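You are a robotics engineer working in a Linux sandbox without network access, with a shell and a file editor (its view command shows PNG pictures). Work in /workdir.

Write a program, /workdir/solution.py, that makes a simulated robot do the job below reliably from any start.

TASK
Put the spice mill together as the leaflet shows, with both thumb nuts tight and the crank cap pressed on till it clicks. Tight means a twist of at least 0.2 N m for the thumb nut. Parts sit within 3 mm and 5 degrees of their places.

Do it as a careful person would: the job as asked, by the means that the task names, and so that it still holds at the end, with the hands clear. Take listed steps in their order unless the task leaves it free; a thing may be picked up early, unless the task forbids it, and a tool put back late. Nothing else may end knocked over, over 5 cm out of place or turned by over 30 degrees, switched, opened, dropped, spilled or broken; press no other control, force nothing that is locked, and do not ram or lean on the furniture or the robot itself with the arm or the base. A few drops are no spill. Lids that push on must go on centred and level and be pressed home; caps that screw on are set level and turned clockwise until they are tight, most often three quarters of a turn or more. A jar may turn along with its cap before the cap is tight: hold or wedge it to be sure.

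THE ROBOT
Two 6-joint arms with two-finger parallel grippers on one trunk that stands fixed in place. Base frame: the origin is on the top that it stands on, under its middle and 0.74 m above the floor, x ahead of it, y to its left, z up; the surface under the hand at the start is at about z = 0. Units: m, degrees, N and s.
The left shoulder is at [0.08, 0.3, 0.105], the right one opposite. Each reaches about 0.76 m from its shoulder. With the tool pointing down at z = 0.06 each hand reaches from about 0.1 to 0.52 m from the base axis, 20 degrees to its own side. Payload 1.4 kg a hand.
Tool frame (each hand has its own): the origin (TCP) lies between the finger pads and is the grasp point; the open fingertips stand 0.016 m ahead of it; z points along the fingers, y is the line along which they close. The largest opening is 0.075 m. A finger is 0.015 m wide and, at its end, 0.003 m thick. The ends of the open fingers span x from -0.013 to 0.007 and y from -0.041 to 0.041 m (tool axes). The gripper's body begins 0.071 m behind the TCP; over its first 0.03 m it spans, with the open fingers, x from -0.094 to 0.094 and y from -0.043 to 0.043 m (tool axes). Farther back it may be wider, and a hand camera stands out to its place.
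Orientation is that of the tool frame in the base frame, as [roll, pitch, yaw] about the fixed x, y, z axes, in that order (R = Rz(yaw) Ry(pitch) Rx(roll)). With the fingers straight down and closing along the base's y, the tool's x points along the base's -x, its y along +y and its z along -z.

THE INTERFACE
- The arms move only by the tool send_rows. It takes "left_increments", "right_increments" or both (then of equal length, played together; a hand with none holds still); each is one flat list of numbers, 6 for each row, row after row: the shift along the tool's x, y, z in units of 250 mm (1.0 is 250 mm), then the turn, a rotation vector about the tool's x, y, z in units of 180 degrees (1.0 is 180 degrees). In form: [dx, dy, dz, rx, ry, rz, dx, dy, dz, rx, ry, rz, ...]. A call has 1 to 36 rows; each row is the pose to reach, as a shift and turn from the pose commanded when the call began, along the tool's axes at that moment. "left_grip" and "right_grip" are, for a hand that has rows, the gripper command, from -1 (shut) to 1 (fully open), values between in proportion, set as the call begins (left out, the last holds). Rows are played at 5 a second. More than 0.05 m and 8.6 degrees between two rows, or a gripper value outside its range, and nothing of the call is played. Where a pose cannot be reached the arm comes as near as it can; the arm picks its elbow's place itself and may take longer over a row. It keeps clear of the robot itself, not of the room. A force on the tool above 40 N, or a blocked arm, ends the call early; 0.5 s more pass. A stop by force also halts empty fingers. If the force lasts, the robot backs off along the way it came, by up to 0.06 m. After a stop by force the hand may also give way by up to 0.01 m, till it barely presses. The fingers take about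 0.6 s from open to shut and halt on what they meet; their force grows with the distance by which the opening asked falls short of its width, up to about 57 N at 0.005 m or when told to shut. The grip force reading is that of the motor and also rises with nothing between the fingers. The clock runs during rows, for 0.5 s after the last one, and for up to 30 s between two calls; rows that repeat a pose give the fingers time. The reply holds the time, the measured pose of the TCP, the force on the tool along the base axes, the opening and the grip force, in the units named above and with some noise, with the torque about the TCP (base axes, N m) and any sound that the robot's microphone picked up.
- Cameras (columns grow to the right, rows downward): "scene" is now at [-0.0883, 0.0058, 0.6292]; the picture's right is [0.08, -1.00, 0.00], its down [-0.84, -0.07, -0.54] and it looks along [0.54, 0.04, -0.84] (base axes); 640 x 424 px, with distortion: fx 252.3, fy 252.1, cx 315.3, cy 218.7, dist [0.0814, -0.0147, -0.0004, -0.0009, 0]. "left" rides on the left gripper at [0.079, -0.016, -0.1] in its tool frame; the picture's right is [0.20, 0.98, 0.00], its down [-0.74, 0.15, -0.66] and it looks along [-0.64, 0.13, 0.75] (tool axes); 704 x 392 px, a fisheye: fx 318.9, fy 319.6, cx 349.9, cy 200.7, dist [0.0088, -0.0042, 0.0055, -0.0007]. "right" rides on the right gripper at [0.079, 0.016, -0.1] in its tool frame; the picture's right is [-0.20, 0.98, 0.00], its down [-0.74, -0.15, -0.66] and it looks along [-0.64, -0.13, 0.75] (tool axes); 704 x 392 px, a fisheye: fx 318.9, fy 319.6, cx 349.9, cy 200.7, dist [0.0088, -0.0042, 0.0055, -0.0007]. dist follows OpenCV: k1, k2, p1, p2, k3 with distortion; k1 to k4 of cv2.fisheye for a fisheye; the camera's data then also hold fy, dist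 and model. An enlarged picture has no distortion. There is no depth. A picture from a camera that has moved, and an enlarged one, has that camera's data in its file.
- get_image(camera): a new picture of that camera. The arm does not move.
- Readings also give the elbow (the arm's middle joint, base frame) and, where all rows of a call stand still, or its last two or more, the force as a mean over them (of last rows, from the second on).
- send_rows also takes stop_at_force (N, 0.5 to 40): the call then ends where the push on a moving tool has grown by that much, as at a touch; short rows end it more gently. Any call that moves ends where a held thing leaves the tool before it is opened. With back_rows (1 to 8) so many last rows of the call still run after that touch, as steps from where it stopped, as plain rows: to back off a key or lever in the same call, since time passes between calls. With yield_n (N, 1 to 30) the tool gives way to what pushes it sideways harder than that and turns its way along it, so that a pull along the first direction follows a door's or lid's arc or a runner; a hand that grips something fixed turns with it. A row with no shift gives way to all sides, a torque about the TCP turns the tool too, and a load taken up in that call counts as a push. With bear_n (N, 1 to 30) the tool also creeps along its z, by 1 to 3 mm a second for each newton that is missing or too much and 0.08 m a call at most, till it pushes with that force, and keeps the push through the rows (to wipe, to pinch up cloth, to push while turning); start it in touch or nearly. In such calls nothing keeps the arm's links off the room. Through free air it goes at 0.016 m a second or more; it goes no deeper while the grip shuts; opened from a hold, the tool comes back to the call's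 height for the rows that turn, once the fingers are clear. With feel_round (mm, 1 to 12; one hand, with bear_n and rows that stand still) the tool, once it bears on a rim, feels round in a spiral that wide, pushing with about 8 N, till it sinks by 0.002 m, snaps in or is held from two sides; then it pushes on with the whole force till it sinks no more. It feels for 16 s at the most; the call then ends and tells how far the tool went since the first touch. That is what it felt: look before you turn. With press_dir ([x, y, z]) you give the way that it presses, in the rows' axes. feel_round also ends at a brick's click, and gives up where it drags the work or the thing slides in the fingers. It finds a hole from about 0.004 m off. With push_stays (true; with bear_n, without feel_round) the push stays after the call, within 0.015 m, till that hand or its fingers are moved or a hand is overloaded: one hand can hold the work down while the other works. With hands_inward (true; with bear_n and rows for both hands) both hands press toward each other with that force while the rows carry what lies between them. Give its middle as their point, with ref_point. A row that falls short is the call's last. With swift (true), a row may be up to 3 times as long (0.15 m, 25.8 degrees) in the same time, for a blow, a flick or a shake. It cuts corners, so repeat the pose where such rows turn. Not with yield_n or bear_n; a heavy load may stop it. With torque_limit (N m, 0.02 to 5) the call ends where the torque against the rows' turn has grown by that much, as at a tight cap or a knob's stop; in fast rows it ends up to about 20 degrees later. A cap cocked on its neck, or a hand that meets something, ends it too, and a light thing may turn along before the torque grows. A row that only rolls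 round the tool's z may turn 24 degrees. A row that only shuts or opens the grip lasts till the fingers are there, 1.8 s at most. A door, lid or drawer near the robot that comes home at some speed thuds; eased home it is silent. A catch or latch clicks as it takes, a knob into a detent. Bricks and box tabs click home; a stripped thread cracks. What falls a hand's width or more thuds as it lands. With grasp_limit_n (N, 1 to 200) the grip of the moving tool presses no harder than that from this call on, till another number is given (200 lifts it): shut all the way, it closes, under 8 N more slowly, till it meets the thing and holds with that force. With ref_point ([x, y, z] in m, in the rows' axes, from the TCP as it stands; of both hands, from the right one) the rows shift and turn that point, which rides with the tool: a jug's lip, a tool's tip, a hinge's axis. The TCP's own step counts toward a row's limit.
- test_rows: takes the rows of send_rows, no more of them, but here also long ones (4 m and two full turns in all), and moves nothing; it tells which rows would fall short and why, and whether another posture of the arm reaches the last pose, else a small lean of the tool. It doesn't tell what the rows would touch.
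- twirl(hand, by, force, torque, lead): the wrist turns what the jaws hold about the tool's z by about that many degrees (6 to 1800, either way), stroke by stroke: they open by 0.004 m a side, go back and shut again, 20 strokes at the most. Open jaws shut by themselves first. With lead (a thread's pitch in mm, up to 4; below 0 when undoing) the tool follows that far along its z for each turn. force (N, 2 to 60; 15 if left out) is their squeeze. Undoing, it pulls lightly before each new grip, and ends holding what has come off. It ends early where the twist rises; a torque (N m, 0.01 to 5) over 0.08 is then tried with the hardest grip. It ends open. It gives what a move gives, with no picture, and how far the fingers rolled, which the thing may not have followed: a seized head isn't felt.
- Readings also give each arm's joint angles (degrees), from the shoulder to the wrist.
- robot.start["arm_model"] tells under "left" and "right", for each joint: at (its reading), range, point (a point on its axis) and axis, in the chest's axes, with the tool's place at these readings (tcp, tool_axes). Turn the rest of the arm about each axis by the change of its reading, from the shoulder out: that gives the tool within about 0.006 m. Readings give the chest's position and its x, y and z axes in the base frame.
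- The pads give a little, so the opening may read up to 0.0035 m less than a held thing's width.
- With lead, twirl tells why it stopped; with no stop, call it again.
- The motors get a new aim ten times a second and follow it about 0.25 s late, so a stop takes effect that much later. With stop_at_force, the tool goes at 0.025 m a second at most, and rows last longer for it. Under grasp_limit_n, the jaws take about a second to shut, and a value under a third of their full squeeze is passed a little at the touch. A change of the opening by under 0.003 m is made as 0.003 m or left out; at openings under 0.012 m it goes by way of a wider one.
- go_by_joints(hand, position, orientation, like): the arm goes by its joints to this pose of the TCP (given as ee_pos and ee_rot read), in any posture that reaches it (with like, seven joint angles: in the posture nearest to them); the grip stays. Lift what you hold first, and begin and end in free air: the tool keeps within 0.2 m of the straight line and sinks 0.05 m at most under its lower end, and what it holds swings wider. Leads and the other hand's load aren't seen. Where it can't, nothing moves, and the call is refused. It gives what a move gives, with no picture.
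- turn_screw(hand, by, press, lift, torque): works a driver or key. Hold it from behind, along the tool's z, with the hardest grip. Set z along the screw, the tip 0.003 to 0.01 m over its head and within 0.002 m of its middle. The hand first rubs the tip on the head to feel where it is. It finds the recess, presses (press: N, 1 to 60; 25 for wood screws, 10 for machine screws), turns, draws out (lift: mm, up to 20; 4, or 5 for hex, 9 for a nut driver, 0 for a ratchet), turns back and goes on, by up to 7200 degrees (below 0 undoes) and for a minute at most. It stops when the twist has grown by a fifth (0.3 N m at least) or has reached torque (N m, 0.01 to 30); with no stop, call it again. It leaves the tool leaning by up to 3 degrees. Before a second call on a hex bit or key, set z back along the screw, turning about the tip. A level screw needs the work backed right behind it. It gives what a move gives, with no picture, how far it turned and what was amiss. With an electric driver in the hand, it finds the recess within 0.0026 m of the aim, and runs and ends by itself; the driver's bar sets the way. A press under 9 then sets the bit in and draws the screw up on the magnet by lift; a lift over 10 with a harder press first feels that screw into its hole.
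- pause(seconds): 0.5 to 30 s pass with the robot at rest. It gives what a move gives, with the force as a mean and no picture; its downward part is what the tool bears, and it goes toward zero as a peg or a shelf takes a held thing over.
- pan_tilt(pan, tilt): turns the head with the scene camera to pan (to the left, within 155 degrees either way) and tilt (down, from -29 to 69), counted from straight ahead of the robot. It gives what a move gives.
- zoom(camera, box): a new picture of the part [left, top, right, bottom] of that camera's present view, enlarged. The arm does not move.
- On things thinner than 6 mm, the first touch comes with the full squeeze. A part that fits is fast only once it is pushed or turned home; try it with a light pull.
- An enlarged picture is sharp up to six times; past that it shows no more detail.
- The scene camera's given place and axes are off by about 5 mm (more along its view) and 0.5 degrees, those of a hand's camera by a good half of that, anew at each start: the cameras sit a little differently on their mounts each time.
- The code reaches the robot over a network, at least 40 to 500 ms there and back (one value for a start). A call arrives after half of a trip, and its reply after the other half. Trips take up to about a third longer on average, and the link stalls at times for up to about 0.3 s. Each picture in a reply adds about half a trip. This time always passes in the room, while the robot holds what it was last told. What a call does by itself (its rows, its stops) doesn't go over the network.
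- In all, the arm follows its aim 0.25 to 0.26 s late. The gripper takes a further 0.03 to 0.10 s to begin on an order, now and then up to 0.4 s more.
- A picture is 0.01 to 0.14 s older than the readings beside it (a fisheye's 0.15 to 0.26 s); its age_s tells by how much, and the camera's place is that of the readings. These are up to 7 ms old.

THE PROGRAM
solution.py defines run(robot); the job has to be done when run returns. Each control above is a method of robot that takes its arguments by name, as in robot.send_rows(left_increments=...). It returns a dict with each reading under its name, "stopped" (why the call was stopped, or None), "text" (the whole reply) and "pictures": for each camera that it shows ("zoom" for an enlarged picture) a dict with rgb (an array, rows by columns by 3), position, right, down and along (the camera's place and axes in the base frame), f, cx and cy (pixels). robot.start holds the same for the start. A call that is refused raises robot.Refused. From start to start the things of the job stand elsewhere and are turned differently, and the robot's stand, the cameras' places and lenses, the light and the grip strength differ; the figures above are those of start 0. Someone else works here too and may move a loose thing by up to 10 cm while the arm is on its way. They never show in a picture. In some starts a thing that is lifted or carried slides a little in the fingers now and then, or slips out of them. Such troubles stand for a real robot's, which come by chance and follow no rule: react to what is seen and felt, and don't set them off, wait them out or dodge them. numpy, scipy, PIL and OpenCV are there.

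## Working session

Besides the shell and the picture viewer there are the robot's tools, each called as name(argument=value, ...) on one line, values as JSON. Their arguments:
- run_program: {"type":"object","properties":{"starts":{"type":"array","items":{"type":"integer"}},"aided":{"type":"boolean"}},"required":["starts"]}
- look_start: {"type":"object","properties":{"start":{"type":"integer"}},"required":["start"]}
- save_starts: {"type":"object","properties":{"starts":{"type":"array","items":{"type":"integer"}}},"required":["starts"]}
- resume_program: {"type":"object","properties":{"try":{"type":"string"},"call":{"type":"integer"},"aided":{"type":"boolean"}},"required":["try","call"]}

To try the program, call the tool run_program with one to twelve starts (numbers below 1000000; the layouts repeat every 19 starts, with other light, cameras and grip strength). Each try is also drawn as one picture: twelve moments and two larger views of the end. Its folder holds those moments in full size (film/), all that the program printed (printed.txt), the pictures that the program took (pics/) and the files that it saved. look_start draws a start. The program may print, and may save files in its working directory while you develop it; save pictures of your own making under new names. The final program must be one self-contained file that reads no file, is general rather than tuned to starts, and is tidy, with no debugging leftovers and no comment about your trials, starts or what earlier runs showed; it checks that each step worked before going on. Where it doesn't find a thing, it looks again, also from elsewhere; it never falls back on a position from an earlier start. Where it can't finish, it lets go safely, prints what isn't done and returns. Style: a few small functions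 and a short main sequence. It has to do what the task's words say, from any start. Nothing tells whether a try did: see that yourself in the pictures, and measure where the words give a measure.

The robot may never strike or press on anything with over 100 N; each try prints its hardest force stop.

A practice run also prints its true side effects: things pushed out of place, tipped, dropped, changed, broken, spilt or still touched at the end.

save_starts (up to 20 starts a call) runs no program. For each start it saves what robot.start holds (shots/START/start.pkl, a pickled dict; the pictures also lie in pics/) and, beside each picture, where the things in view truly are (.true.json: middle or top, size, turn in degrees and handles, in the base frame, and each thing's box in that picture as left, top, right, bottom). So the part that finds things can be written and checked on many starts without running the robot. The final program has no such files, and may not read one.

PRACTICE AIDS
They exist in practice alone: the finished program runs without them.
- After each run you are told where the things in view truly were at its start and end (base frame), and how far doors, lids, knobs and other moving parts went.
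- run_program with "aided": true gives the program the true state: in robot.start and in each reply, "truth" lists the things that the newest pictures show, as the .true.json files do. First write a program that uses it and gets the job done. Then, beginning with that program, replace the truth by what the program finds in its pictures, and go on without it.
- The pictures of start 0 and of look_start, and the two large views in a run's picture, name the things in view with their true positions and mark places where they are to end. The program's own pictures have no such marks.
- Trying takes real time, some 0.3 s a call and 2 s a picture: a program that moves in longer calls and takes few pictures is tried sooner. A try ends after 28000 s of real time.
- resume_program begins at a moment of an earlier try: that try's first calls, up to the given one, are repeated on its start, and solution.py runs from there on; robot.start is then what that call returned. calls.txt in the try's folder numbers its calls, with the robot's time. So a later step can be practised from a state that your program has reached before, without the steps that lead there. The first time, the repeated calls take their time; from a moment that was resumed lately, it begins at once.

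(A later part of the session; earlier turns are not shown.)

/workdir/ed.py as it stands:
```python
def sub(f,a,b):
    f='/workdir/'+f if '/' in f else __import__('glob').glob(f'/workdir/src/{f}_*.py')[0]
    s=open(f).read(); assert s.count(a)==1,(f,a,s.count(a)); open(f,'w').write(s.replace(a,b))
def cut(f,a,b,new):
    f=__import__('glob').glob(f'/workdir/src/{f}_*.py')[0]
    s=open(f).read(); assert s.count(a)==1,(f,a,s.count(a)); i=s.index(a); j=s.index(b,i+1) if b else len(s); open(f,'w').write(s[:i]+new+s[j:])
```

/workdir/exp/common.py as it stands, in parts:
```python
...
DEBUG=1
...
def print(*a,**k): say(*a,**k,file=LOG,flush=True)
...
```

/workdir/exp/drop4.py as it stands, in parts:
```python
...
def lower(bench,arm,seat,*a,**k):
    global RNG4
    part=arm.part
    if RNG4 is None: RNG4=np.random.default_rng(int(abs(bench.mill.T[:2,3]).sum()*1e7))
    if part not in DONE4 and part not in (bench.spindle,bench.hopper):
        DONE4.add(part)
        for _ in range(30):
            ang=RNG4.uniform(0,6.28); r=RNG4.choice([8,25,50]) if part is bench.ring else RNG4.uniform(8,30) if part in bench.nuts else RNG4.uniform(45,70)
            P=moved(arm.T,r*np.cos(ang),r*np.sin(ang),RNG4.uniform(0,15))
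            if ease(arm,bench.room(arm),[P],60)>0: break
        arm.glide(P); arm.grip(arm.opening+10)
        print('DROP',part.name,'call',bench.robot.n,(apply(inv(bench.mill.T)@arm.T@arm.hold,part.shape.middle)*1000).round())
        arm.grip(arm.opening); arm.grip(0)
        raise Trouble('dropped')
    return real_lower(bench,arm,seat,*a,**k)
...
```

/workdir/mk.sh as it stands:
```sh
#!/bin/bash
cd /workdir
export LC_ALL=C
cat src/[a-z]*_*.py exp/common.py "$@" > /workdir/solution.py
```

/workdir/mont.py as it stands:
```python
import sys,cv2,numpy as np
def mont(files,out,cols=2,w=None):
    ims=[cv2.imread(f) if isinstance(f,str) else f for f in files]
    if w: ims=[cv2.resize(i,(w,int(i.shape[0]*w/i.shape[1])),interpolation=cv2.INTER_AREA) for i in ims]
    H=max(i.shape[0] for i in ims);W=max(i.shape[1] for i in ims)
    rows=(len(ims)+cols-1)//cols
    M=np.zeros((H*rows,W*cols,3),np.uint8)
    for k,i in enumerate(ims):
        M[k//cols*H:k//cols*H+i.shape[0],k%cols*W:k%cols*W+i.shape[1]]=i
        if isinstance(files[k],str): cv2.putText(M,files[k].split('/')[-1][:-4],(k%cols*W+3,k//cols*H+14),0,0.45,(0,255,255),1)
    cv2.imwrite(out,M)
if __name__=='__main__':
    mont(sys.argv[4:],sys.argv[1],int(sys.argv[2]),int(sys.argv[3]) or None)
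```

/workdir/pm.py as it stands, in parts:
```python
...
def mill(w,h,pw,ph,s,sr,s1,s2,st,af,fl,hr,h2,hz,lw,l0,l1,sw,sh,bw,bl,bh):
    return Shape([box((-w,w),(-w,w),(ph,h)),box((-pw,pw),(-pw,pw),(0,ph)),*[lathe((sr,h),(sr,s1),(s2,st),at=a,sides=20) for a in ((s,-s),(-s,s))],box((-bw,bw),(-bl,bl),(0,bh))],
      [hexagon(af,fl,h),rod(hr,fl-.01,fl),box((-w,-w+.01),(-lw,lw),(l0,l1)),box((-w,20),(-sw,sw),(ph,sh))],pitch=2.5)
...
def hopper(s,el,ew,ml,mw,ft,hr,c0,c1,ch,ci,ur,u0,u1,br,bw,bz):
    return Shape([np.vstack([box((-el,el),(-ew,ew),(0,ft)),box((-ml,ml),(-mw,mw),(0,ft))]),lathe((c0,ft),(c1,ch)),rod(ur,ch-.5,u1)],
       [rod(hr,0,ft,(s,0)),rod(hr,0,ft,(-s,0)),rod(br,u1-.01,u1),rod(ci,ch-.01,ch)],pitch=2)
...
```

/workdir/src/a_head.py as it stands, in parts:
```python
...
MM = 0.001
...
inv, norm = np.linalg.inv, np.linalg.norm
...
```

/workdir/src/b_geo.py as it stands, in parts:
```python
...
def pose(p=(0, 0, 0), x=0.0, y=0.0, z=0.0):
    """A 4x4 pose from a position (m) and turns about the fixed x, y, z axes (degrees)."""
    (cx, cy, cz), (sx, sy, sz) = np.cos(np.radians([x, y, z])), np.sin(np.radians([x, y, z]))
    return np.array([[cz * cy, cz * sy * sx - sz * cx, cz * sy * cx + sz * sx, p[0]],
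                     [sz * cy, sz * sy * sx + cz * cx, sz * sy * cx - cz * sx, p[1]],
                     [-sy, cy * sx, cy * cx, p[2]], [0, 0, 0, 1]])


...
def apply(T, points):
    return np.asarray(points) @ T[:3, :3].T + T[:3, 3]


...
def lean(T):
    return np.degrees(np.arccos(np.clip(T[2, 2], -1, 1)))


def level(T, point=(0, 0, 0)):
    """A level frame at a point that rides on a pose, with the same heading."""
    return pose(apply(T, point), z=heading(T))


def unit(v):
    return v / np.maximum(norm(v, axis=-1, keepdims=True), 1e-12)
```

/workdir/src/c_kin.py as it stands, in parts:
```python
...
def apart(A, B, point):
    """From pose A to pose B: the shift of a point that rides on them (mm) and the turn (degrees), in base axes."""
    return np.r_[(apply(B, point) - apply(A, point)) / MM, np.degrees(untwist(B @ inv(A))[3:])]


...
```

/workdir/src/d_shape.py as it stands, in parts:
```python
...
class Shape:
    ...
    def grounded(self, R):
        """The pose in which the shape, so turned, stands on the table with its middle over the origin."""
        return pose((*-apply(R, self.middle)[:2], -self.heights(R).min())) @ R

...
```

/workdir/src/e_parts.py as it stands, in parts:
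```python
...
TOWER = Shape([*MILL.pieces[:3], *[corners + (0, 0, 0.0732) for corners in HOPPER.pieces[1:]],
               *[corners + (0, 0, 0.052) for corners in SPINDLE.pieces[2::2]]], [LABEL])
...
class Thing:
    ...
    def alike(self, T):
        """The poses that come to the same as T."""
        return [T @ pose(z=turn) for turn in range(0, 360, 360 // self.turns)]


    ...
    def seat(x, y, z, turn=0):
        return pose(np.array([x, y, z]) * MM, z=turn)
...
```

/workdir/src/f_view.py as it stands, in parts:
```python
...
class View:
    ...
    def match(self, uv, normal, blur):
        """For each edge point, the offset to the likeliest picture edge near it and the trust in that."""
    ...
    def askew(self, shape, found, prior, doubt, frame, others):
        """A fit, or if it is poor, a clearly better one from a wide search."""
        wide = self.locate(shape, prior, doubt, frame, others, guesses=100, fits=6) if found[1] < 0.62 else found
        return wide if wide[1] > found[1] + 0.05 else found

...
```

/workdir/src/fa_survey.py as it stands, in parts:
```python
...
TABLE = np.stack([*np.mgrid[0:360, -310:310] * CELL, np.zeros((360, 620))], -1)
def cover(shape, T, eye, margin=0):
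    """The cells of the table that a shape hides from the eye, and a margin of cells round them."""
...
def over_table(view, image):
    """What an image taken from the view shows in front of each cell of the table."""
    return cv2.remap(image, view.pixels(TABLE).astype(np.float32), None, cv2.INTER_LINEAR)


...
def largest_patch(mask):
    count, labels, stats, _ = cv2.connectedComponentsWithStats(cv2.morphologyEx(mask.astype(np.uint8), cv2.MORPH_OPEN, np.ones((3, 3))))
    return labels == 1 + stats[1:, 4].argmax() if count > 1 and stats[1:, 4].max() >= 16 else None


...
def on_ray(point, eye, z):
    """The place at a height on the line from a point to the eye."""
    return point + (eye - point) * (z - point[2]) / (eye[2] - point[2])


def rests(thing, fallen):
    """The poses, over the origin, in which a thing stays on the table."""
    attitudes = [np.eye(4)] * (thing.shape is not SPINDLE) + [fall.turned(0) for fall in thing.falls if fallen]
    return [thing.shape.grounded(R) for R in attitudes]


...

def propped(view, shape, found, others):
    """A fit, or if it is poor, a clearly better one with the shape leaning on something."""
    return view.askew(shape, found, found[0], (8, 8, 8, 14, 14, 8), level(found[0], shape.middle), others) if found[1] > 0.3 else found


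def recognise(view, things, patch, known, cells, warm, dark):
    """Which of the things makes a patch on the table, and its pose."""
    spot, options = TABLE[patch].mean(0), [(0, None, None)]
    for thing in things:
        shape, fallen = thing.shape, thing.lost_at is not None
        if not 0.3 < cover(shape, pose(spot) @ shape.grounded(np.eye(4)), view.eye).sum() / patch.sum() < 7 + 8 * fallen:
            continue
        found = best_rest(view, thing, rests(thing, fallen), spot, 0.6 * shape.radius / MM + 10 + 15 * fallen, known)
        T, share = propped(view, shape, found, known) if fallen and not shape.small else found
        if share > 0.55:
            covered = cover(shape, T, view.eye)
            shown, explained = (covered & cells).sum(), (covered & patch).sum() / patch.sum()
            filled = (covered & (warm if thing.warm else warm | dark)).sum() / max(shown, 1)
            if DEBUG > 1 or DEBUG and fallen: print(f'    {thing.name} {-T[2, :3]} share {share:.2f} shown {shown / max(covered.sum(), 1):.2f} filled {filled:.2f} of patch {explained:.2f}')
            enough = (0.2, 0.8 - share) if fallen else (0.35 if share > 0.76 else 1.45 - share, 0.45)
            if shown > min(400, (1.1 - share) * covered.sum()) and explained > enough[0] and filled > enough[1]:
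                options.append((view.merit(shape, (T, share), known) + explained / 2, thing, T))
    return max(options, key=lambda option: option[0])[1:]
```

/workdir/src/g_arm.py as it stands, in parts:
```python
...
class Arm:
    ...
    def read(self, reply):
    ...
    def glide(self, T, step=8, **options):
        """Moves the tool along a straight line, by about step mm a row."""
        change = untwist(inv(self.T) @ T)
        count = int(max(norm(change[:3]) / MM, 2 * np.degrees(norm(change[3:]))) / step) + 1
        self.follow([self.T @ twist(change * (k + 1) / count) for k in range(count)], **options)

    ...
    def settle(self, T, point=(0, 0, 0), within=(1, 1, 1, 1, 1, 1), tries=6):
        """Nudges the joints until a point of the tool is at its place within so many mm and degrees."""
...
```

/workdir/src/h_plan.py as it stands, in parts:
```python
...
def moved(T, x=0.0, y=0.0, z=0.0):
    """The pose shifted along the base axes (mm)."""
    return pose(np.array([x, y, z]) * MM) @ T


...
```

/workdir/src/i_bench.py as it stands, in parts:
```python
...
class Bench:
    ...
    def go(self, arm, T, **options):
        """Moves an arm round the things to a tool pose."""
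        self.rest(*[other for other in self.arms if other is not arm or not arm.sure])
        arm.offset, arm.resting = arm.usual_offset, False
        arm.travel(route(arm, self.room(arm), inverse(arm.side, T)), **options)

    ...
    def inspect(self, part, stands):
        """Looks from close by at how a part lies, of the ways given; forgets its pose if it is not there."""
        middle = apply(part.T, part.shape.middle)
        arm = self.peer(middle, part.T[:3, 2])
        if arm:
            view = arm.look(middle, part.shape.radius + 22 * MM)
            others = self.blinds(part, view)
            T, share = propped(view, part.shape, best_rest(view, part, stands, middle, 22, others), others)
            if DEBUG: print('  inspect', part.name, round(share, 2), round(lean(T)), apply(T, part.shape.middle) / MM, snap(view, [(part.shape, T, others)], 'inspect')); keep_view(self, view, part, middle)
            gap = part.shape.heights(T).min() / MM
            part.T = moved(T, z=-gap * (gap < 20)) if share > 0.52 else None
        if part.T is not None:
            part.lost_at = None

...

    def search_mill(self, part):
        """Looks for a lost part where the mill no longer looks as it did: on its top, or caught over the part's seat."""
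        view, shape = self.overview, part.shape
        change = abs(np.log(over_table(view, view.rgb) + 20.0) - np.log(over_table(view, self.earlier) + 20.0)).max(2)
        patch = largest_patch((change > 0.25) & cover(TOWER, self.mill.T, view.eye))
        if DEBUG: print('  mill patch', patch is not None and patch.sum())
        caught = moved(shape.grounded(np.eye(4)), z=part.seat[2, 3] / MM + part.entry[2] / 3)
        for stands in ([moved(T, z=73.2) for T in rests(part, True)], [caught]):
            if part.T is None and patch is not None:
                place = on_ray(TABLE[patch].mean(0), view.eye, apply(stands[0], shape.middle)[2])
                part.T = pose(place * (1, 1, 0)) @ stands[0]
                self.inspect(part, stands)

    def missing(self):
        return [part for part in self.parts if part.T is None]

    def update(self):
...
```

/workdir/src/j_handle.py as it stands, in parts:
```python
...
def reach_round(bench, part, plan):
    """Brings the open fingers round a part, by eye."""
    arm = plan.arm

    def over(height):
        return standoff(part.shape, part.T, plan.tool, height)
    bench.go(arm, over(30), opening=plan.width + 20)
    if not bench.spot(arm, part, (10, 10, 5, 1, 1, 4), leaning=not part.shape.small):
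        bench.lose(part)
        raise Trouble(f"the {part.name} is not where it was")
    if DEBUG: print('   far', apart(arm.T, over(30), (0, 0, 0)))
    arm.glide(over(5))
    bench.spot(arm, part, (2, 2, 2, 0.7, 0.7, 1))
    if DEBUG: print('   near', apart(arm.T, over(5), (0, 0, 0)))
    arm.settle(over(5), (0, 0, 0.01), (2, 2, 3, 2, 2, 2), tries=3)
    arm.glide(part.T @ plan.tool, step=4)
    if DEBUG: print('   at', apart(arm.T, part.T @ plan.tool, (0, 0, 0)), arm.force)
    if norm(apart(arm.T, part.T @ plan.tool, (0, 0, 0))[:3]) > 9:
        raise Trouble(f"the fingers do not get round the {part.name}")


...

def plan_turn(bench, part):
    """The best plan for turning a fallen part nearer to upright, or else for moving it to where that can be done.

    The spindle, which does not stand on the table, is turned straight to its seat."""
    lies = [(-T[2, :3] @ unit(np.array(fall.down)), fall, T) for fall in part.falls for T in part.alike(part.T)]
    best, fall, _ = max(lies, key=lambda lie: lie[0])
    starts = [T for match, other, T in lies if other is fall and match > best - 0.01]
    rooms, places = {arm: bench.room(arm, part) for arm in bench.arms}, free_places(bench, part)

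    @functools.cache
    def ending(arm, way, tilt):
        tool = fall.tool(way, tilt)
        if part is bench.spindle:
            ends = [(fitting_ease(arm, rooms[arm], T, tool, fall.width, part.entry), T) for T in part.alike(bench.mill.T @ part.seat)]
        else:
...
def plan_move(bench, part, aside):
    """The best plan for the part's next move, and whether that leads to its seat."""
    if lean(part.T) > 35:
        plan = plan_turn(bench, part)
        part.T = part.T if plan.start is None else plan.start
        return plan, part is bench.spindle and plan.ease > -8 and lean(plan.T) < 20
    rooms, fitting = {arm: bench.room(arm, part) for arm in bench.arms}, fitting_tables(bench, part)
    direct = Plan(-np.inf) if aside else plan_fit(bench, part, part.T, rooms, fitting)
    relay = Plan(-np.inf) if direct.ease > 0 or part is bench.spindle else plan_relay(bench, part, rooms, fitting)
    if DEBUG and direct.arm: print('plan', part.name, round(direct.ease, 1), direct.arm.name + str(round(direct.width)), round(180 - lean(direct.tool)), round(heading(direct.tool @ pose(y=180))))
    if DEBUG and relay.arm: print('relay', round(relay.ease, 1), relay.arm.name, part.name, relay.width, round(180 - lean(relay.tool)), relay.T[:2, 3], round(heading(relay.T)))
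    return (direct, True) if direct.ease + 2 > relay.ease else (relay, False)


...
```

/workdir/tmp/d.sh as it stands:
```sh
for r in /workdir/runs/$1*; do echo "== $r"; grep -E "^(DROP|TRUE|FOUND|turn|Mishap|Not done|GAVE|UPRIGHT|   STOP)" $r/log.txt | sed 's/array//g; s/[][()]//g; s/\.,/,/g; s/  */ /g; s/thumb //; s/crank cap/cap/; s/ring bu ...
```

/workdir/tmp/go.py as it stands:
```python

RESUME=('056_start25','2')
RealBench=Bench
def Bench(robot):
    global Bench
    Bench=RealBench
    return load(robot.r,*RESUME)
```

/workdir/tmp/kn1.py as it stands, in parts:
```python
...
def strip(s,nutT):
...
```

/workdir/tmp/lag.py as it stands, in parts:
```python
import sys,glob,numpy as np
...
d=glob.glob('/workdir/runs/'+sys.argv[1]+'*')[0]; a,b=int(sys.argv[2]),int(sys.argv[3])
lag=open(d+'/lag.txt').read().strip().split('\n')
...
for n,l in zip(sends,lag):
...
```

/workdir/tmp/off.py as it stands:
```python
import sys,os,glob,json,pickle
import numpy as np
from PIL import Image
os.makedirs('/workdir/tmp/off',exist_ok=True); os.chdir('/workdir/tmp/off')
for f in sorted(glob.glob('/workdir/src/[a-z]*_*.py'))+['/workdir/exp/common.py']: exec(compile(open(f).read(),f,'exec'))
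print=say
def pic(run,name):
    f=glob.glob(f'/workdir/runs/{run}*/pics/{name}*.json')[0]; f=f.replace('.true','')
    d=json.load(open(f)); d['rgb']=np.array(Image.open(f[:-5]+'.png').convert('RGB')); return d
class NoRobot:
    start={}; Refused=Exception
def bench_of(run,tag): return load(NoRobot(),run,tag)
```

View /workdir/tmp/a.png

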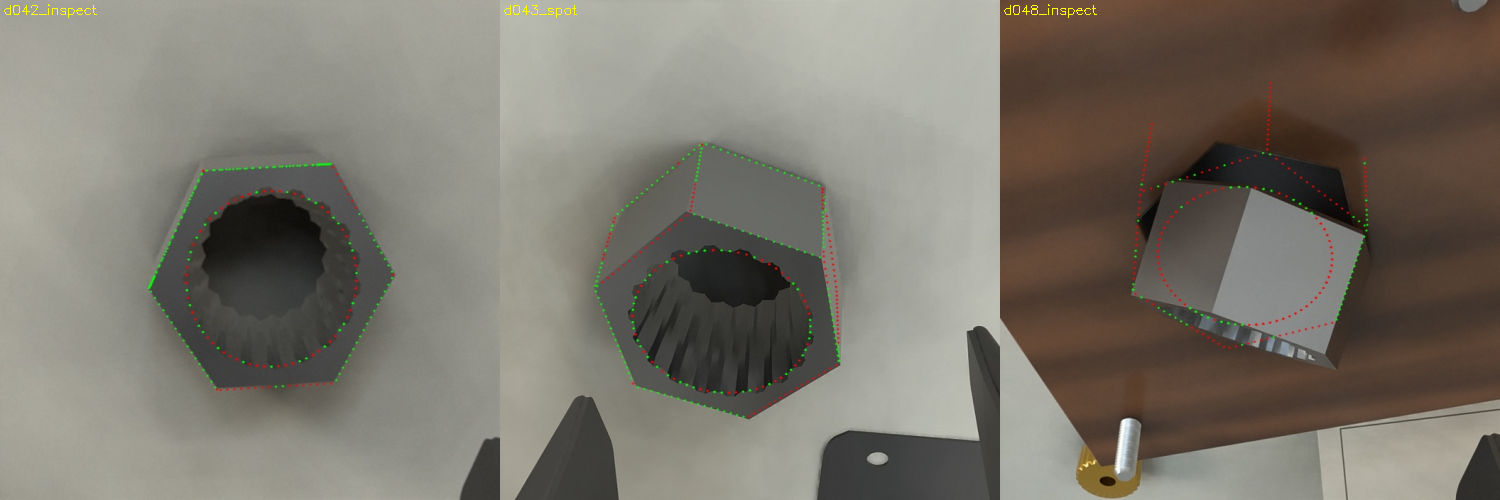

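```bash
cd /workdir && cat > tmp/s9.py <<'E'
import glob,re,collections,numpy as np
S=collections.defaultdict(list)
for f in sorted(glob.glob('/workdir/runs/05[6-9]*/log.txt')+glob.glob('/workdir/runs/06*/log.txt')):
    for l in open(f):
        m=re.match(r'  (spot|hold|inspect) ([a-z ]+?) (?:[\d.]+ [\d.]+N )?(\d\.\d+) ',l)
        if m: S[m[1],m[2]].append((float(m[3]),f.split('/')[-2][:3]+'_'+f.split('start')[-1][:2].strip('/')+l.split('#')[-1].strip().join(['#',''])))
for k,v in sorted(S.items()):
    v.sort(); print(k,len(v),'med',v[len(v)//2][0],' '.join(f'{a:.2f}' for a,b in v[:9]))
E
python3 tmp/s9.py; python3 tmp/lag.py 061_start44 1222 1235
```

```text
('hold', 'crank') 78 med 0.86 0.62 0.68 0.76 0.77 0.77 0.78 0.78 0.79 0.79
('hold', 'crank cap') 51 med 0.9 0.79 0.84 0.84 0.85 0.85 0.85 0.87 0.87 0.87
('hold', 'drawer') 99 med 0.73 0.57 0.58 0.58 0.58 0.59 0.62 0.63 0.64 0.64
('hold', 'hopper') 98 med 0.85 0.66 0.67 0.67 0.67 0.67 0.68 0.68 0.68 0.70
('hold', 'ring burr') 67 med 0.64 0.56 0.57 0.58 0.58 0.58 0.58 0.59 0.59 0.59
('hold', 'spindle') 72 med 0.72 0.62 0.63 0.63 0.64 0.65 0.65 0.65 0.65 0.65
('hold', 'thumb nut') 183 med 0.86 0.71 0.72 0.74 0.76 0.76 0.76 0.77 0.77 0.77
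('inspect', 'crank') 20 med 0.94 0.37 0.37 0.48 0.48 0.48 0.53 0.84 0.89 0.91
('inspect', 'crank cap') 1 med 0.87 0.87
('inspect', 'drawer') 2 med 0.77 0.70 0.77
('inspect', 'hopper') 2 med 0.88 0.66 0.88
('inspect', 'ring burr') 14 med 0.55 0.23 0.24 0.24 0.25 0.25 0.26 0.46 0.55 0.60
('inspect', 'thumb nut') 21 med 0.77 0.72 0.73 0.74 0.74 0.74 0.74 0.74 0.74 0.75
('spot', 'crank') 138 med 0.86 0.47 0.55 0.64 0.67 0.70 0.71 0.71 0.73 0.73
('spot', 'crank cap') 52 med 0.91 0.82 0.83 0.84 0.85 0.85 0.86 0.86 0.87 0.87
('spot', 'drawer') 109 med 0.75 0.41 0.42 0.44 0.44 0.44 0.46 0.49 0.60 0.61
('spot', 'hopper') 91 med 0.85 0.67 0.79 0.79 0.80 0.80 0.81 0.81 0.81 0.81
('spot', 'ring burr') 93 med 0.65 0.17 0.18 0.46 0.55 0.56 0.56 0.57 0.58 0.58
('spot', 'spindle') 72 med 0.71 0.58 0.62 0.62 0.63 0.63 0.63 0.63 0.63 0.63
('spot', 'thumb nut') 253 med 0.81 0.03 0.70 0.70 0.71 0.71 0.73 0.73 0.73 0.73
1222 grip 1 [45 8 101 70 104 79] d[0.0 -0.1 0.0 0.0 0.0 0.1] lag[-0.2 -0.3 -0.2 0.0 -0.2 -0.1] F[2 0 0]
1223 follow 1 [48 7 94 78 104 82] d[2.2 -0.5 -7.1 7.9 0.0 2.5] lag[0.2 -0.3 -1.4 1.0 0.2 0.4] F[0 1 -2]
1227 travel 1 [ 6 -27 75 62 90 0] d[-41.4 -33.9 -19.0 -16.0 -14.1 -81.6] lag[-1.3 0.2 -0.9 -1.2 -1.8 -1.1] F[-1 -1 -4]
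1229 travel -1 [23 47 47 68 76 -33] d[19.0 73.6 -27.0 5.8 -13.1 -34.6] lag[0.4 1.1 -1.1 0.6 -1.0 -0.7] F[-8 -3 -3]
1231 follow -1 [23 48 52 62 76 -32] d[0.3 0.8 4.4 -6.1 0.1 0.8] lag[0.5 1.6 1.0 -1.2 0.3 0.9] F[0 0 2]
1233 settle -1 [23 49 51 62 76 -32] d[0.0 0.6 -0.4 0.3 -0.3 0.0] lag[0.2 1.2 -0.1 -0.0 -0.9 0.2] F[-8 -3 -2]
1234 follow -1 [24 52 52 57 77 -32] d[1.3 3.5 0.6 -5.3 0.6 0.9] lag[0.4 1.8 0.3 -1.2 0.8 1.0] F[-2 -1 1]
1235 follow -1 [23 49 52 61 76 -33] d[-1.4 -2.9 -0.2 4.1 -0.2 -1.3] lag[-0.3 -2.2 -1.6 1.4 -0.8 -0.6] F[0 1 -2]
```

```bash
cd /workdir && python3 - <<'E'
from ed import *
cut('fa','def propped','def recognise','''def propped(view, shape, found, others):
    """A fit, or if it is poor, a clearly better one with the shape leaning on something."""
    T, share = found
    wide = view.askew(shape, found, T, (8, 8, 8, 14, 14, 8), level(T, shape.middle), others) if share > 0.3 else found
    return wide if share < 0.5 or lean(inv(T) @ wide[0]) > 8 else found


''')
cut('i','    def search_mill','    def missing','''    def search_mill(self, part):
        """Looks for a lost part that lies on the mill or is caught over its seat: where the mill has changed, and behind the hopper."""
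        view, shape, topped = self.overview, part.shape, self.hopper.fitted
        change = abs(np.log(over_table(view, view.rgb) + 20.0) - np.log(over_table(view, self.earlier) + 20.0)).max(2)
        patch = largest_patch((change > 0.25) & cover(TOWER, self.mill.T, view.eye))
        if DEBUG: print('  mill patch', patch is not None and patch.sum())
        spots = ([] if patch is None else [TABLE[patch].mean(0)]) + [apply(self.mill.T, (0, 0, 0.14))] * topped
        lying = [[moved(T, z=z) for T in rests(part, True)] for z in (73.2, 121.3)[:1 + topped]]
        caught = [moved(shape.grounded(R), z=part.seat[2, 3] / MM + part.entry[2] / 4) for R in (np.eye(4), pose(x=40), pose(y=40))]
        for spot, stands in itertools.product(spots, (*lying, caught)):
            if part.T is None:
                place = on_ray(spot, view.eye, apply(stands[0], shape.middle)[2])
                part.T = pose(place * (1, 1, 0)) @ stands[0]
                self.inspect(part, stands)

''')
sub('i','if share > 0.52 else None','if share > 0.56 else None')
sub('j','''    arm.glide(part.T @ plan.tool, step=4)
    if DEBUG: print('   at', apart(arm.T, part.T @ plan.tool, (0, 0, 0)), arm.force)
    if norm(apart(arm.T, part.T @ plan.tool, (0, 0, 0))[:3]) > 9:''','''    arm.glide(part.T @ plan.tool, step=4)
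    arm.settle(part.T @ plan.tool, (0, 0, 0.01), (5, 5, 5, 4, 4, 4), tries=2)
    if DEBUG: print('   at', apart(arm.T, part.T @ plan.tool, (0, 0, 0)), arm.force)
    if norm(apart(arm.T, part.T @ plan.tool, (0, 0, 0))[:3]) > 8:''')
sub('j','''def plan_turn(bench, part):''','''def lies(part):
    """How nearly (a cosine) a part lies in each way in which it can, for each of its poses that come to the same."""
    return [(-T[2, :3] @ unit(np.array(fall.down)), fall, T) for fall in part.falls for T in part.alike(part.T)]


def plan_turn(bench, part):''')
sub('j','''    lies = [(-T[2, :3] @ unit(np.array(fall.down)), fall, T) for fall in part.falls for T in part.alike(part.T)]
    best, fall, _ = max(lies, key=lambda lie: lie[0])
    starts = [T for match, other, T in lies if other''','''    best, fall, _ = max(lies(part), key=lambda lie: lie[0])
    starts = [T for match, other, T in lies(part) if other''')
sub('j','''    if lean(part.T) > 35:''','''    if max(lie[0] for lie in lies(part)) > part.T[2, 2]:''')
E
grep -n "DROP ring\|DROP crank\|DROP cap" runs/061_start28/log.txt runs/061_start43/log.txt runs/061_start41/log.txt; grep CHECKPOINT runs/061_start28/log.txt runs/061_start43/log.txt runs/061_start41/log.txt | cut -c6-60; cat exp/go.py
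```

```text
runs/061_start28/log.txt:115:DROP ring burr call 146 [ -4.   6. 107.]
runs/061_start43/log.txt:112:DROP ring burr call 135 [-13.  -6. 105.]
runs/061_start43/log.txt:519:DROP crank call 975 [ 17.  18. 192.]
runs/061_start41/log.txt:149:DROP ring burr call 146 [-28.  -8.  92.]
runs/061_start41/log.txt:660:DROP crank call 1486 [-43.  -3. 188.]
runs/061_start41/log.txt:728:DROP crank cap call 1550 [ 28.  51. 199.]
061_start28/log.txt:CHECKPOINT wake 50 t 96.3
061_start28/log.txt:CHECKPOINT 0 133 t 281.5
061_start43/log.txt:CHECKPOINT wake 53 t 91.1
061_start43/log.txt:CHECKPOINT 0 120 t 235.0
061_start43/log.txt:CHECKPOINT 1 188 t 344.7
061_start43/log.txt:CHECKPOINT 2 226 t 400.7
061_start43/log.txt:CHECKPOINT 3 272 t 469.9
061_start43/log.txt:CHECKPOINT 4 640 t 996.7
061_start43/log.txt:CHECKPOINT 5 938 t 1494.3
061_start41/log.txt:CHECKPOINT wake 52 t 95.2
061_start41/log.txt:CHECKPOINT 0 101 t 197.7
061_start41/log.txt:CHECKPOINT 1 240 t 448.2
061_start41/log.txt:CHECKPOINT 2 283 t 514.8
061_start41/log.txt:CHECKPOINT 3 328 t 610.5
061_start41/log.txt:CHECKPOINT 4 1196 t 1787.5
061_start41/log.txt:CHECKPOINT 5 1466 t 2259.8
061_start41/log.txt:CHECKPOINT 6 1532 t 2427.6

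RESUME=('RUN','TAG')
RealBench=Bench
def Bench(robot):
    global Bench
    Bench=RealBench
    return load(robot.r,*RESUME)
```

```bash
cd /workdir && python3 - <<'E'
s=open('exp/drop4.py').read()
i=s.index('        for _ in range(30):'); j=s.index("        arm.glide(P)")
s=s[:i]+"        P=pose(apply(bench.mill.T,np.array(FORCE[part.name])*MM)-apply(arm.T@arm.hold,part.shape.middle))@arm.T\n"+s[j:]
s=s.replace("part not in (bench.spindle,bench.hopper)","part.name in FORCE")
s+="FORCE={'ring burr':(-4,6,107),'crank':(17,18,192),'crank cap':(28,51,199)}\n"
open('exp/drop5.py','w').write(s)
E
cat > res5.sh <<'E'
#!/bin/bash
cd /workdir; sed "s/RUN/$1/; s/TAG/$2/" exp/go.py > tmp/go.py; ./mk.sh exp/drop5.py tmp/go.py; grep "CHECKPOINT $2 " runs/$1*/log.txt
E
chmod +x res5.sh; ./res5.sh 060_start28 0
```

```text
CHECKPOINT 0 122 t 269.0
```

resume_program(try="060_start28", call=122, aided=true)

```text
start 28: the program ran to its end; ended at 1546 s after 670 calls; force stops 0; side effects: none; picture: runs/062_start28/film.png
truly, at the start (base frame, m): mill drawer middle [0.146, 0.148, 0.02], turned 152.0 degrees; ring burr middle [0.25, 0.506, 0.013], turned -67.0 degrees; burr spindle middle [0.354, 0.456, 0.063], turned -109.0 degrees; brass hopper middle [0.391, -0.121, 0.032], turned 126.0 degrees; mill crank middle [0.12, -0.155, 0.016], turned -70.0 degrees; thumb nut middle [0.269, 0.043, 0.009], turned 103.0 degrees; thumb nut middle [0.467, 0.076, 0.009], turned 146.0 degrees; crank cap middle [0.328, 0.364, 0.009], turned 15.0 degrees; leaflet middle [0.573, 0.367, 0.133], turned -94.0 degrees; spindle block middle [0.354, 0.456, 0.008], turned -109.0 degrees
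truly, at the end (base frame, m): mill drawer middle [0.29, 0.179, 0.029], turned -90.0 degrees; ring burr middle [0.325, 0.18, 0.073], turned -150.0 degrees; burr spindle middle [0.325, 0.18, 0.107], turned -167.0 degrees; brass hopper middle [0.324, 0.18, 0.106], turned 135.0 degrees; mill crank middle [0.348, 0.185, 0.138], turned -123.0 degrees; thumb nut middle [0.274, 0.231, 0.086], turned -167.0 degrees; thumb nut middle [0.376, 0.129, 0.086], turned 173.0 degrees; crank cap middle [0.328, 0.364, 0.009], turned 15.0 degrees; leaflet middle [0.573, 0.367, 0.133], turned -94.0 degrees
138 dropped 
665 the right arm was stopped (stopped in row 4 (right hand): the held thing left the tool; th 
683 the right arm was stopped (right hand out of reach, approached as far as the arm can) 
699 the crank sits askew in the fingers 
785 dropped 
['fit the crank', 'fit the crank cap', 'point the crank']
```

```bash
cd /workdir && bash tmp/d.sh 062 | grep -v "Mishap: dropped"; sed -n '/CHECKPOINT 5/,$p' runs/062_start28/log.txt | grep -v "^  check\|BIAS\|share.*merit\|of patch" | sed 's/  */ /g; s/\[ /[/g; s/ \]/]/g' | cut -c1-200 | head -70
```

```text
== /workdir/runs/062_start28

DROP ring call 136 -5. 7. 109.
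TRUE ring -10, 5, 82, -94.0, 23 | FOUND ring 2, 3, 82, 23 call 151
 STOP 665 stopped in row 4 right hand: the held thing left the tool; the commanded pose is now the measured on
Mishap: the right arm was stopped stopped in row 4 right hand: the held thing left the tool; the commanded pos
TRUE crank -232, -292, 10, -65.0, 90 | FOUND crank -228, -292, 11, 89 call 677
turn crank 0, -1, 0 0.5 right tilts 29 44 lean 89 16 0.1 -0.07 0.47 -0.09
Mishap: the right arm was stopped right hand out of reach, approached as far as the arm can.
turn crank 0, -1, 0 5.4 right tilts 21 20 lean 89 90 0.1 -0.07 0.33 -0.08
Mishap: the crank sits askew in the fingers.
TRUE crank 125, -185, 13, 61.0, 74 | FOUND crank 128, -196, 13, 75 call 716
turn crank 0.05, -1, -0.3 7.0 left tilts 19 20 lean 75 73 0.43 -0.05 0.25 0.04
TRUE crank -91, -172, 10, -59.0, 90 | FOUND crank -86, -176, 12, 88 call 747
turn crank 0, -1, 0 8.5 left tilts 28 44 lean 88 16 0.24 0.04 0.15 0.03
TRUE crank -173, -171, 16, -56.0, 0 | FOUND crank -169, -173, 17, 1 call 769
DROP crank call 783 26. 17. 192.
Not done: fit the crank, fit the cap, point the crank.
CHECKPOINT 5 652 t 1166.9
plan crank -6.8 left18 8 30
relay -0.6 right crank 18 0 [0.2 0.] 180
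 spot crank 0.91 [-0.69 -3.28 0.42 -0.26 -0.06 0.53] #66
 far [-1.89 -2.95 2.55 0.72 -0.08 0.32]
 spot crank 0.88 [0.52 1.55 0.13 0.18 -0.04 -0.02] #67
 near [-1.19 -1.22 -2.49 -0.65 0.3 0.24]
 at [0.4 1.01 0.85 0.85 -0.15 0.29] [-0.9 -0.2 4.9]
 hold crank 16.7 58.6N 0.89 [2.89 1.27 0.45 0.14 0.33 -1.09] [34.23 -18.33 0.44] #68
 STOP 665 stopped in row 4 (right hand): the held thing left the tool; the commanded pose is now the measured one
Mishap: the right arm was stopped (stopped in row 4 (right hand): the held thing left the tool; the commanded pose is now the measured one).
TRUE crank (array([-232., -292., 10.]), -65.0, 90)
 patch [0.11 -0.11] 349 crank #69
 inspect crank 0.91 89 [99.28 -111.4 19.81] #70
FOUND crank (array([-228., -292., 11.]), 89) call 677
turn crank (0, -1, 0) 0.5 right tilts 29 44 lean 89 16 [0.1 -0.07] [0.47 -0.09]
 spot crank 0.92 [-3.97 -0.62 1.73 0.96 0.28 -0.55] #71
 far [-6.08 -3.89 -0.29 0.09 0.21 -0.3]
 spot crank 0.93 [0.81 0.26 0.1 0.27 -0.16 0.18] #72
 near [0.71 -1.26 0.71 0.88 -0.33 -0.02]
 NOTE 683 send_rows right hand out of reach, approached as far as the arm can: row 7 (row 7: the arm would meet the robot's body; short by 0.008 m and 0.0 degrees) {'right hand out of reach, approache
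Mishap: the right arm was stopped (right hand out of reach, approached as far as the arm can).
turn crank (0, -1, 0) 5.4 right tilts 21 20 lean 89 90 [0.1 -0.07] [0.33 -0.08]
 spot crank 0.80 [-3.72 -4.02 -0.97 -0.96 0.58 1.06] #73
 far [0.63 -0.46 -1. -0.05 0.24 1.37]
 spot crank 0.80 [0.23 0.5 -0.24 -0.55 -0.21 -0.22] #74
 near [0.8 0.61 0.32 -0.51 -0.02 -0.37]
 at [1.09 0.61 -3.26 0.39 -0.05 0.21] [2.6 0.1 6.9]
 hold crank 19.8 58.9N 0.93 [-3.39 -0.94 -0.75 -5.12 15.43 -1.6] [-7.17 34.6 6.05] #75
Mishap: the crank sits askew in the fingers.
 hold crank 19.8 58.3N 0.92 [-0.02 0.1 0.09 -0.01 -0.16 0.14] [-7.29 34.69 6.12] #76
TRUE crank (array([125., -185., 13.]), 61.0, 74)
 patch [0.45 -0.02] 328 crank #77
 inspect crank 0.86 75 [457.61 -25.39 8.81] #78
FOUND crank (array([128., -196., 13.]), 75) call 716
turn crank (0.05, -1, -0.3) 7.0 left tilts 19 20 lean 75 73 [0.43 -0.05] [0.25 0.04]
 spot crank 0.87 [3.72 0.79 3.26 0.9 0.02 0.93] #79
 far [10.14 -2.97 -0.38 -0.19 -0.84 1.09]
 spot crank 0.85 [-0.31 -0.15 0.24 0.32 0.3 0.15] #80
 near [-0.76 1.05 -8.15 0.61 1.2 0.36]
 at [0.89 1.27 -4.18 -0.08 0.28 0.19] [-5.3 3.8 0.4]
 hold crank 19.8 58.7N 0.88 [0.38 0.09 -1.38 0.55 -0.22 -0.04] [4.56 -34.76 8.78] #81
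route margin -0.092529296875
 hold crank 19.4 59.0N 0.87 [0.1 0.18 -0.13 0.27 -0.4 -0.03] [4.58 -34.62 8.52] #82
TRUE crank (array([-91., -172., 10.]), -59.0, 90)
 patch [0.26 0.] 428 crank #83
 inspect crank 0.89 88 [244.26 0.8 15.75] #84
FOUND crank (array([-86., -176., 12.]), 88) call 747
turn crank (0, -1, 0) 8.5 left tilts 28 44 lean 88 16 [0.24 0.04] [0.15 0.03]
 spot crank 0.82 [0.78 -0. 5.05 0.74 0.47 0.37] #85
 far [0.75 0.55 1.45 1.53 0.89 0.42]
 spot crank 0.79 [-0.21 0.4 -0.1 0.76 -0.87 0.28] #86
 near [-1.91 -1.89 -3.2 0.94 -0.53 0.33]
 at [0.61 -0.42 -0.28 0.32 -0.2 -0.05] [-0.5 -1.5 2.4]
 hold crank 19.8 59.3N 0.80 [-0.54 0.16 -0.22 0.54 -2.03 1.03] [2.25 -34.71 12.52] #87
 hold crank 19.8 59.2N 0.66 [-0.21 0.26 0.31 0.43 0.15 0.2] [2.19 -34.53 12.56] #88
TRUE crank (array([-173., -171., 16.]), -56.0, 0)
 patch [0.17 0.01] 365 crank #89
 inspect crank 0.92 1 [161.93 6.54 21.05] #90
FOUND crank (array([-169., -173., 17.]), 1) call 769
plan crank -3.0 left18 16 30
relay -2.0 left crank 18 0 [0.2 0.] 180
 spot crank 0.93 [0.41 -2.6 4.44 -0.74 0.9 0.3] #91
 far [2.42 -3.01 3.93 -1.69 1.31 -0.24]
 spot crank 0.92 [-0.47 -0.31 0.23 -0.06 -0.16 -0.34] #92
 near [-1.35 -1.3 1.52 -0.7 -0.28 -0.11]
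 at [0. 0.24 0.45 -0.5 -0.03 0.07] [-1.1 -0.4 2.2]
 hold crank 17.1 59.1N 0.89 [-0.84 1.58 -0.29 0.54 0.1 1.36] [-35.53 -18.31 10.86] #93
route margin -4.972596849714002
 sight 0.80 [1.22 -2.96 -0.66 0.57 -0.07 0.23] #94
```

```bash
cd /workdir && cat > tmp/b2.py <<'E'
exec(open('/workdir/tmp/off.py').read())
import subprocess,re
for run,call,n0 in (('062_start28',683,122),):
    ls=open(f'/workdir/runs/{run}/lag.txt').read().split('\n')
    for l in ls:
        w=l.split()
        if len(w)>10 and w[0]=='follow' and w[1]=='-1':
            v=np.array(w[3:],float); q=v[6:12]
            if abs(v[12:18]-q).max()<.2: print(q)
E
python3 tmp/b2.py; cat tmp/lag.py; rm -f tmp/a.png; python3 mont.py tmp/a.png 2 750 start0/pics/000_scene.png runs/062_start28/film/*9*
```

```text
[ 93.3 -34.2 150.1  51.3 116.8  68.6]
import sys,glob,numpy as np
np.set_printoptions(precision=1,suppress=True,linewidth=200,floatmode='fixed')
d=glob.glob('/workdir/runs/'+sys.argv[1]+'*')[0]; a,b=int(sys.argv[2]),int(sys.argv[3])
lag=open(d+'/lag.txt').read().strip().split('\n')
sends=[int(l.split()[0]) for l in open(d+'/calls.txt') if l.split()[-1]=='send_rows'][-len(lag):]
for n,l in zip(sends,lag):
    w=l.split(); v=np.array(w[3:],float)
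    if a<=n<=b and (len(sys.argv)<5 or w[1]==sys.argv[4]): print(' '.join(f"{n} {w[0]} {w[1]} {v[6:12].round().astype(int)} d{v[6:12]-v[:6]} lag{v[12:18]-v[6:12]} F{v[18:].round().astype(int)}".replace('[ ','[').split()))
```

View /workdir/tmp/a.png

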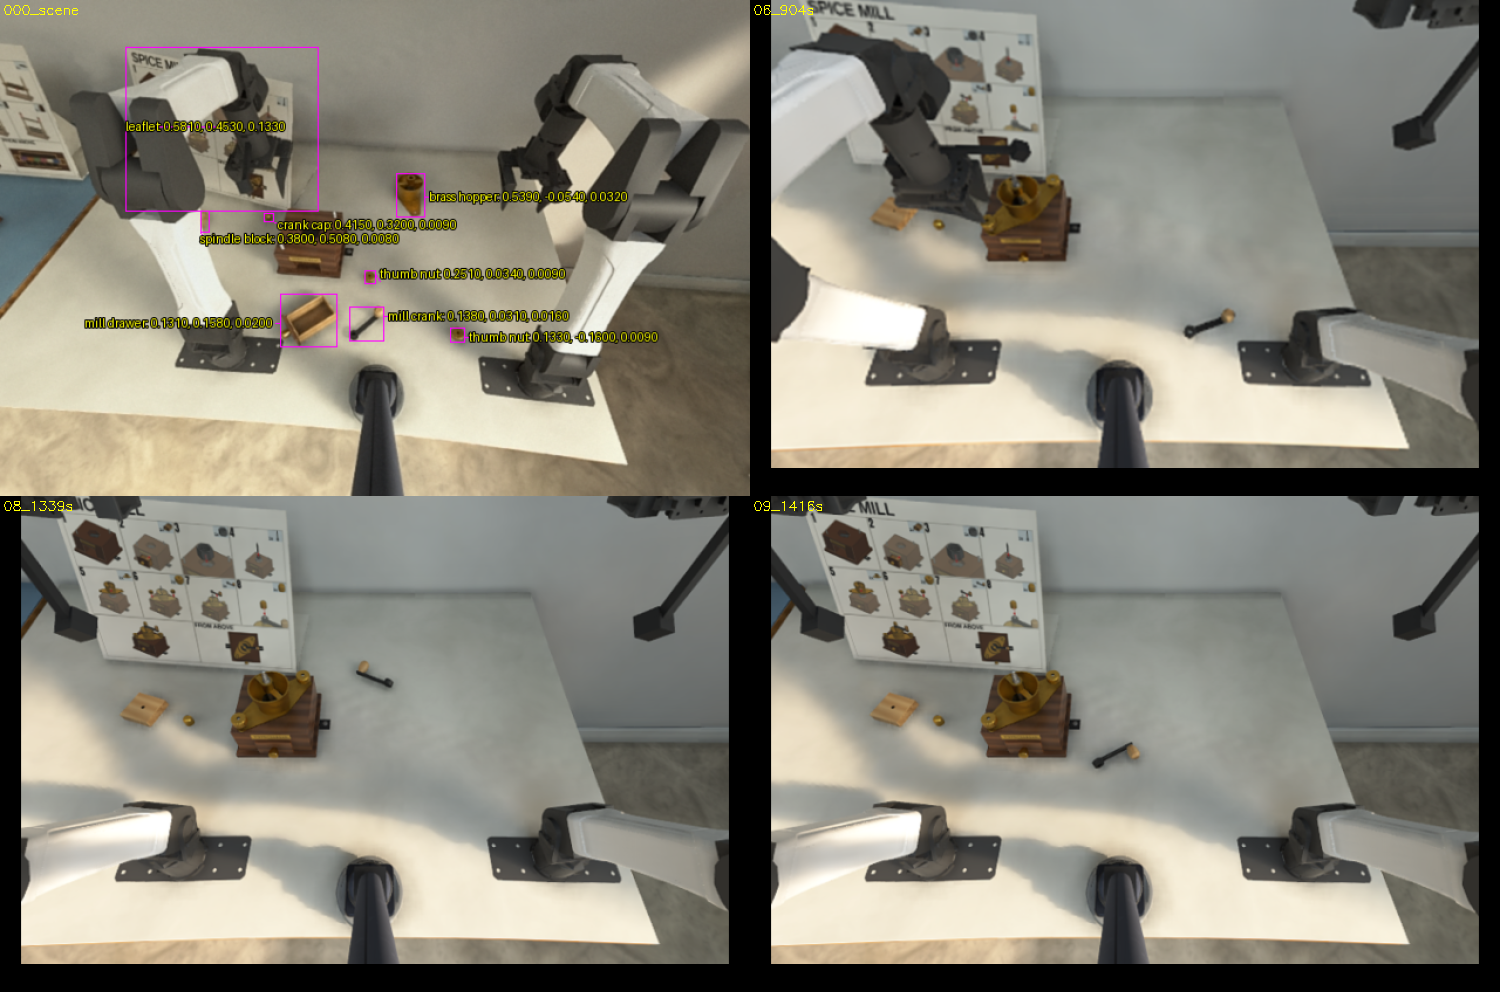

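```bash
cd /workdir && sed -i '/^TRIES=4/d' exp/drop5.py && ./res5.sh 060_start43 5
```

```text
CHECKPOINT 5 756 t 1175.8
```

resume_program(try="060_start43", call=756, aided=true)

```text
start 43: the program ran to its end; ended at 1556 s after 192 calls; force stops 0; side effects: none; picture: runs/063_start43/film.png
truly, at the start (base frame, m): mill drawer middle [0.265, 0.249, 0.02], turned 51.0 degrees; ring burr middle [0.394, 0.219, 0.013], turned 26.0 degrees; burr spindle middle [0.404, 0.353, 0.063], turned -81.0 degrees; brass hopper middle [0.508, -0.064, 0.032], turned 172.0 degrees; mill crank middle [0.32, -0.206, 0.016], turned 107.0 degrees; thumb nut middle [0.422, -0.216, 0.009], turned 41.0 degrees; thumb nut middle [0.145, 0.078, 0.009], turned -143.0 degrees; crank cap middle [0.252, 0.363, 0.009], turned -148.0 degrees; spindle block middle [0.404, 0.353, 0.008], turned -81.0 degrees; leaflet middle [0.617, 0.261, 0.133], turned -91.0 degrees
truly, at the end (base frame, m): mill drawer middle [0.29, 0.029, 0.029], turned -90.0 degrees; ring burr middle [0.325, 0.03, 0.073], turned -30.0 degrees; burr spindle middle [0.324, 0.029, 0.107], turned -149.0 degrees; brass hopper middle [0.324, 0.03, 0.106], turned 135.0 degrees; mill crank middle [0.325, -0.007, 0.157], turned -89.0 degrees; thumb nut middle [0.376, -0.021, 0.086], turned 36.0 degrees; thumb nut middle [0.274, 0.081, 0.086], turned 115.0 degrees; crank cap middle [0.324, 0.029, 0.163], turned 155.0 degrees; spindle block middle [0.403, 0.353, 0.008], turned -81.0 degrees; leaflet middle [0.617, 0.261, 0.133], turned -91.0 degrees
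791 dropped 
885 dropped 
[]
```

```bash
cd /workdir && bash tmp/d.sh 063 | grep -v "Mishap: dropped"; ./mk.sh
```

```text
== /workdir/runs/063_start43

DROP crank call 789 16. 21. 191.
TRUE crank 21, 14, 138, -76.0, 0 | FOUND crank 15, 17, 138, 0 call 807
DROP cap call 883 27. 51. 194.
TRUE cap 37, 45, 83, 77.0, 0 | FOUND cap 25, 53, 83, 1 call 897
```

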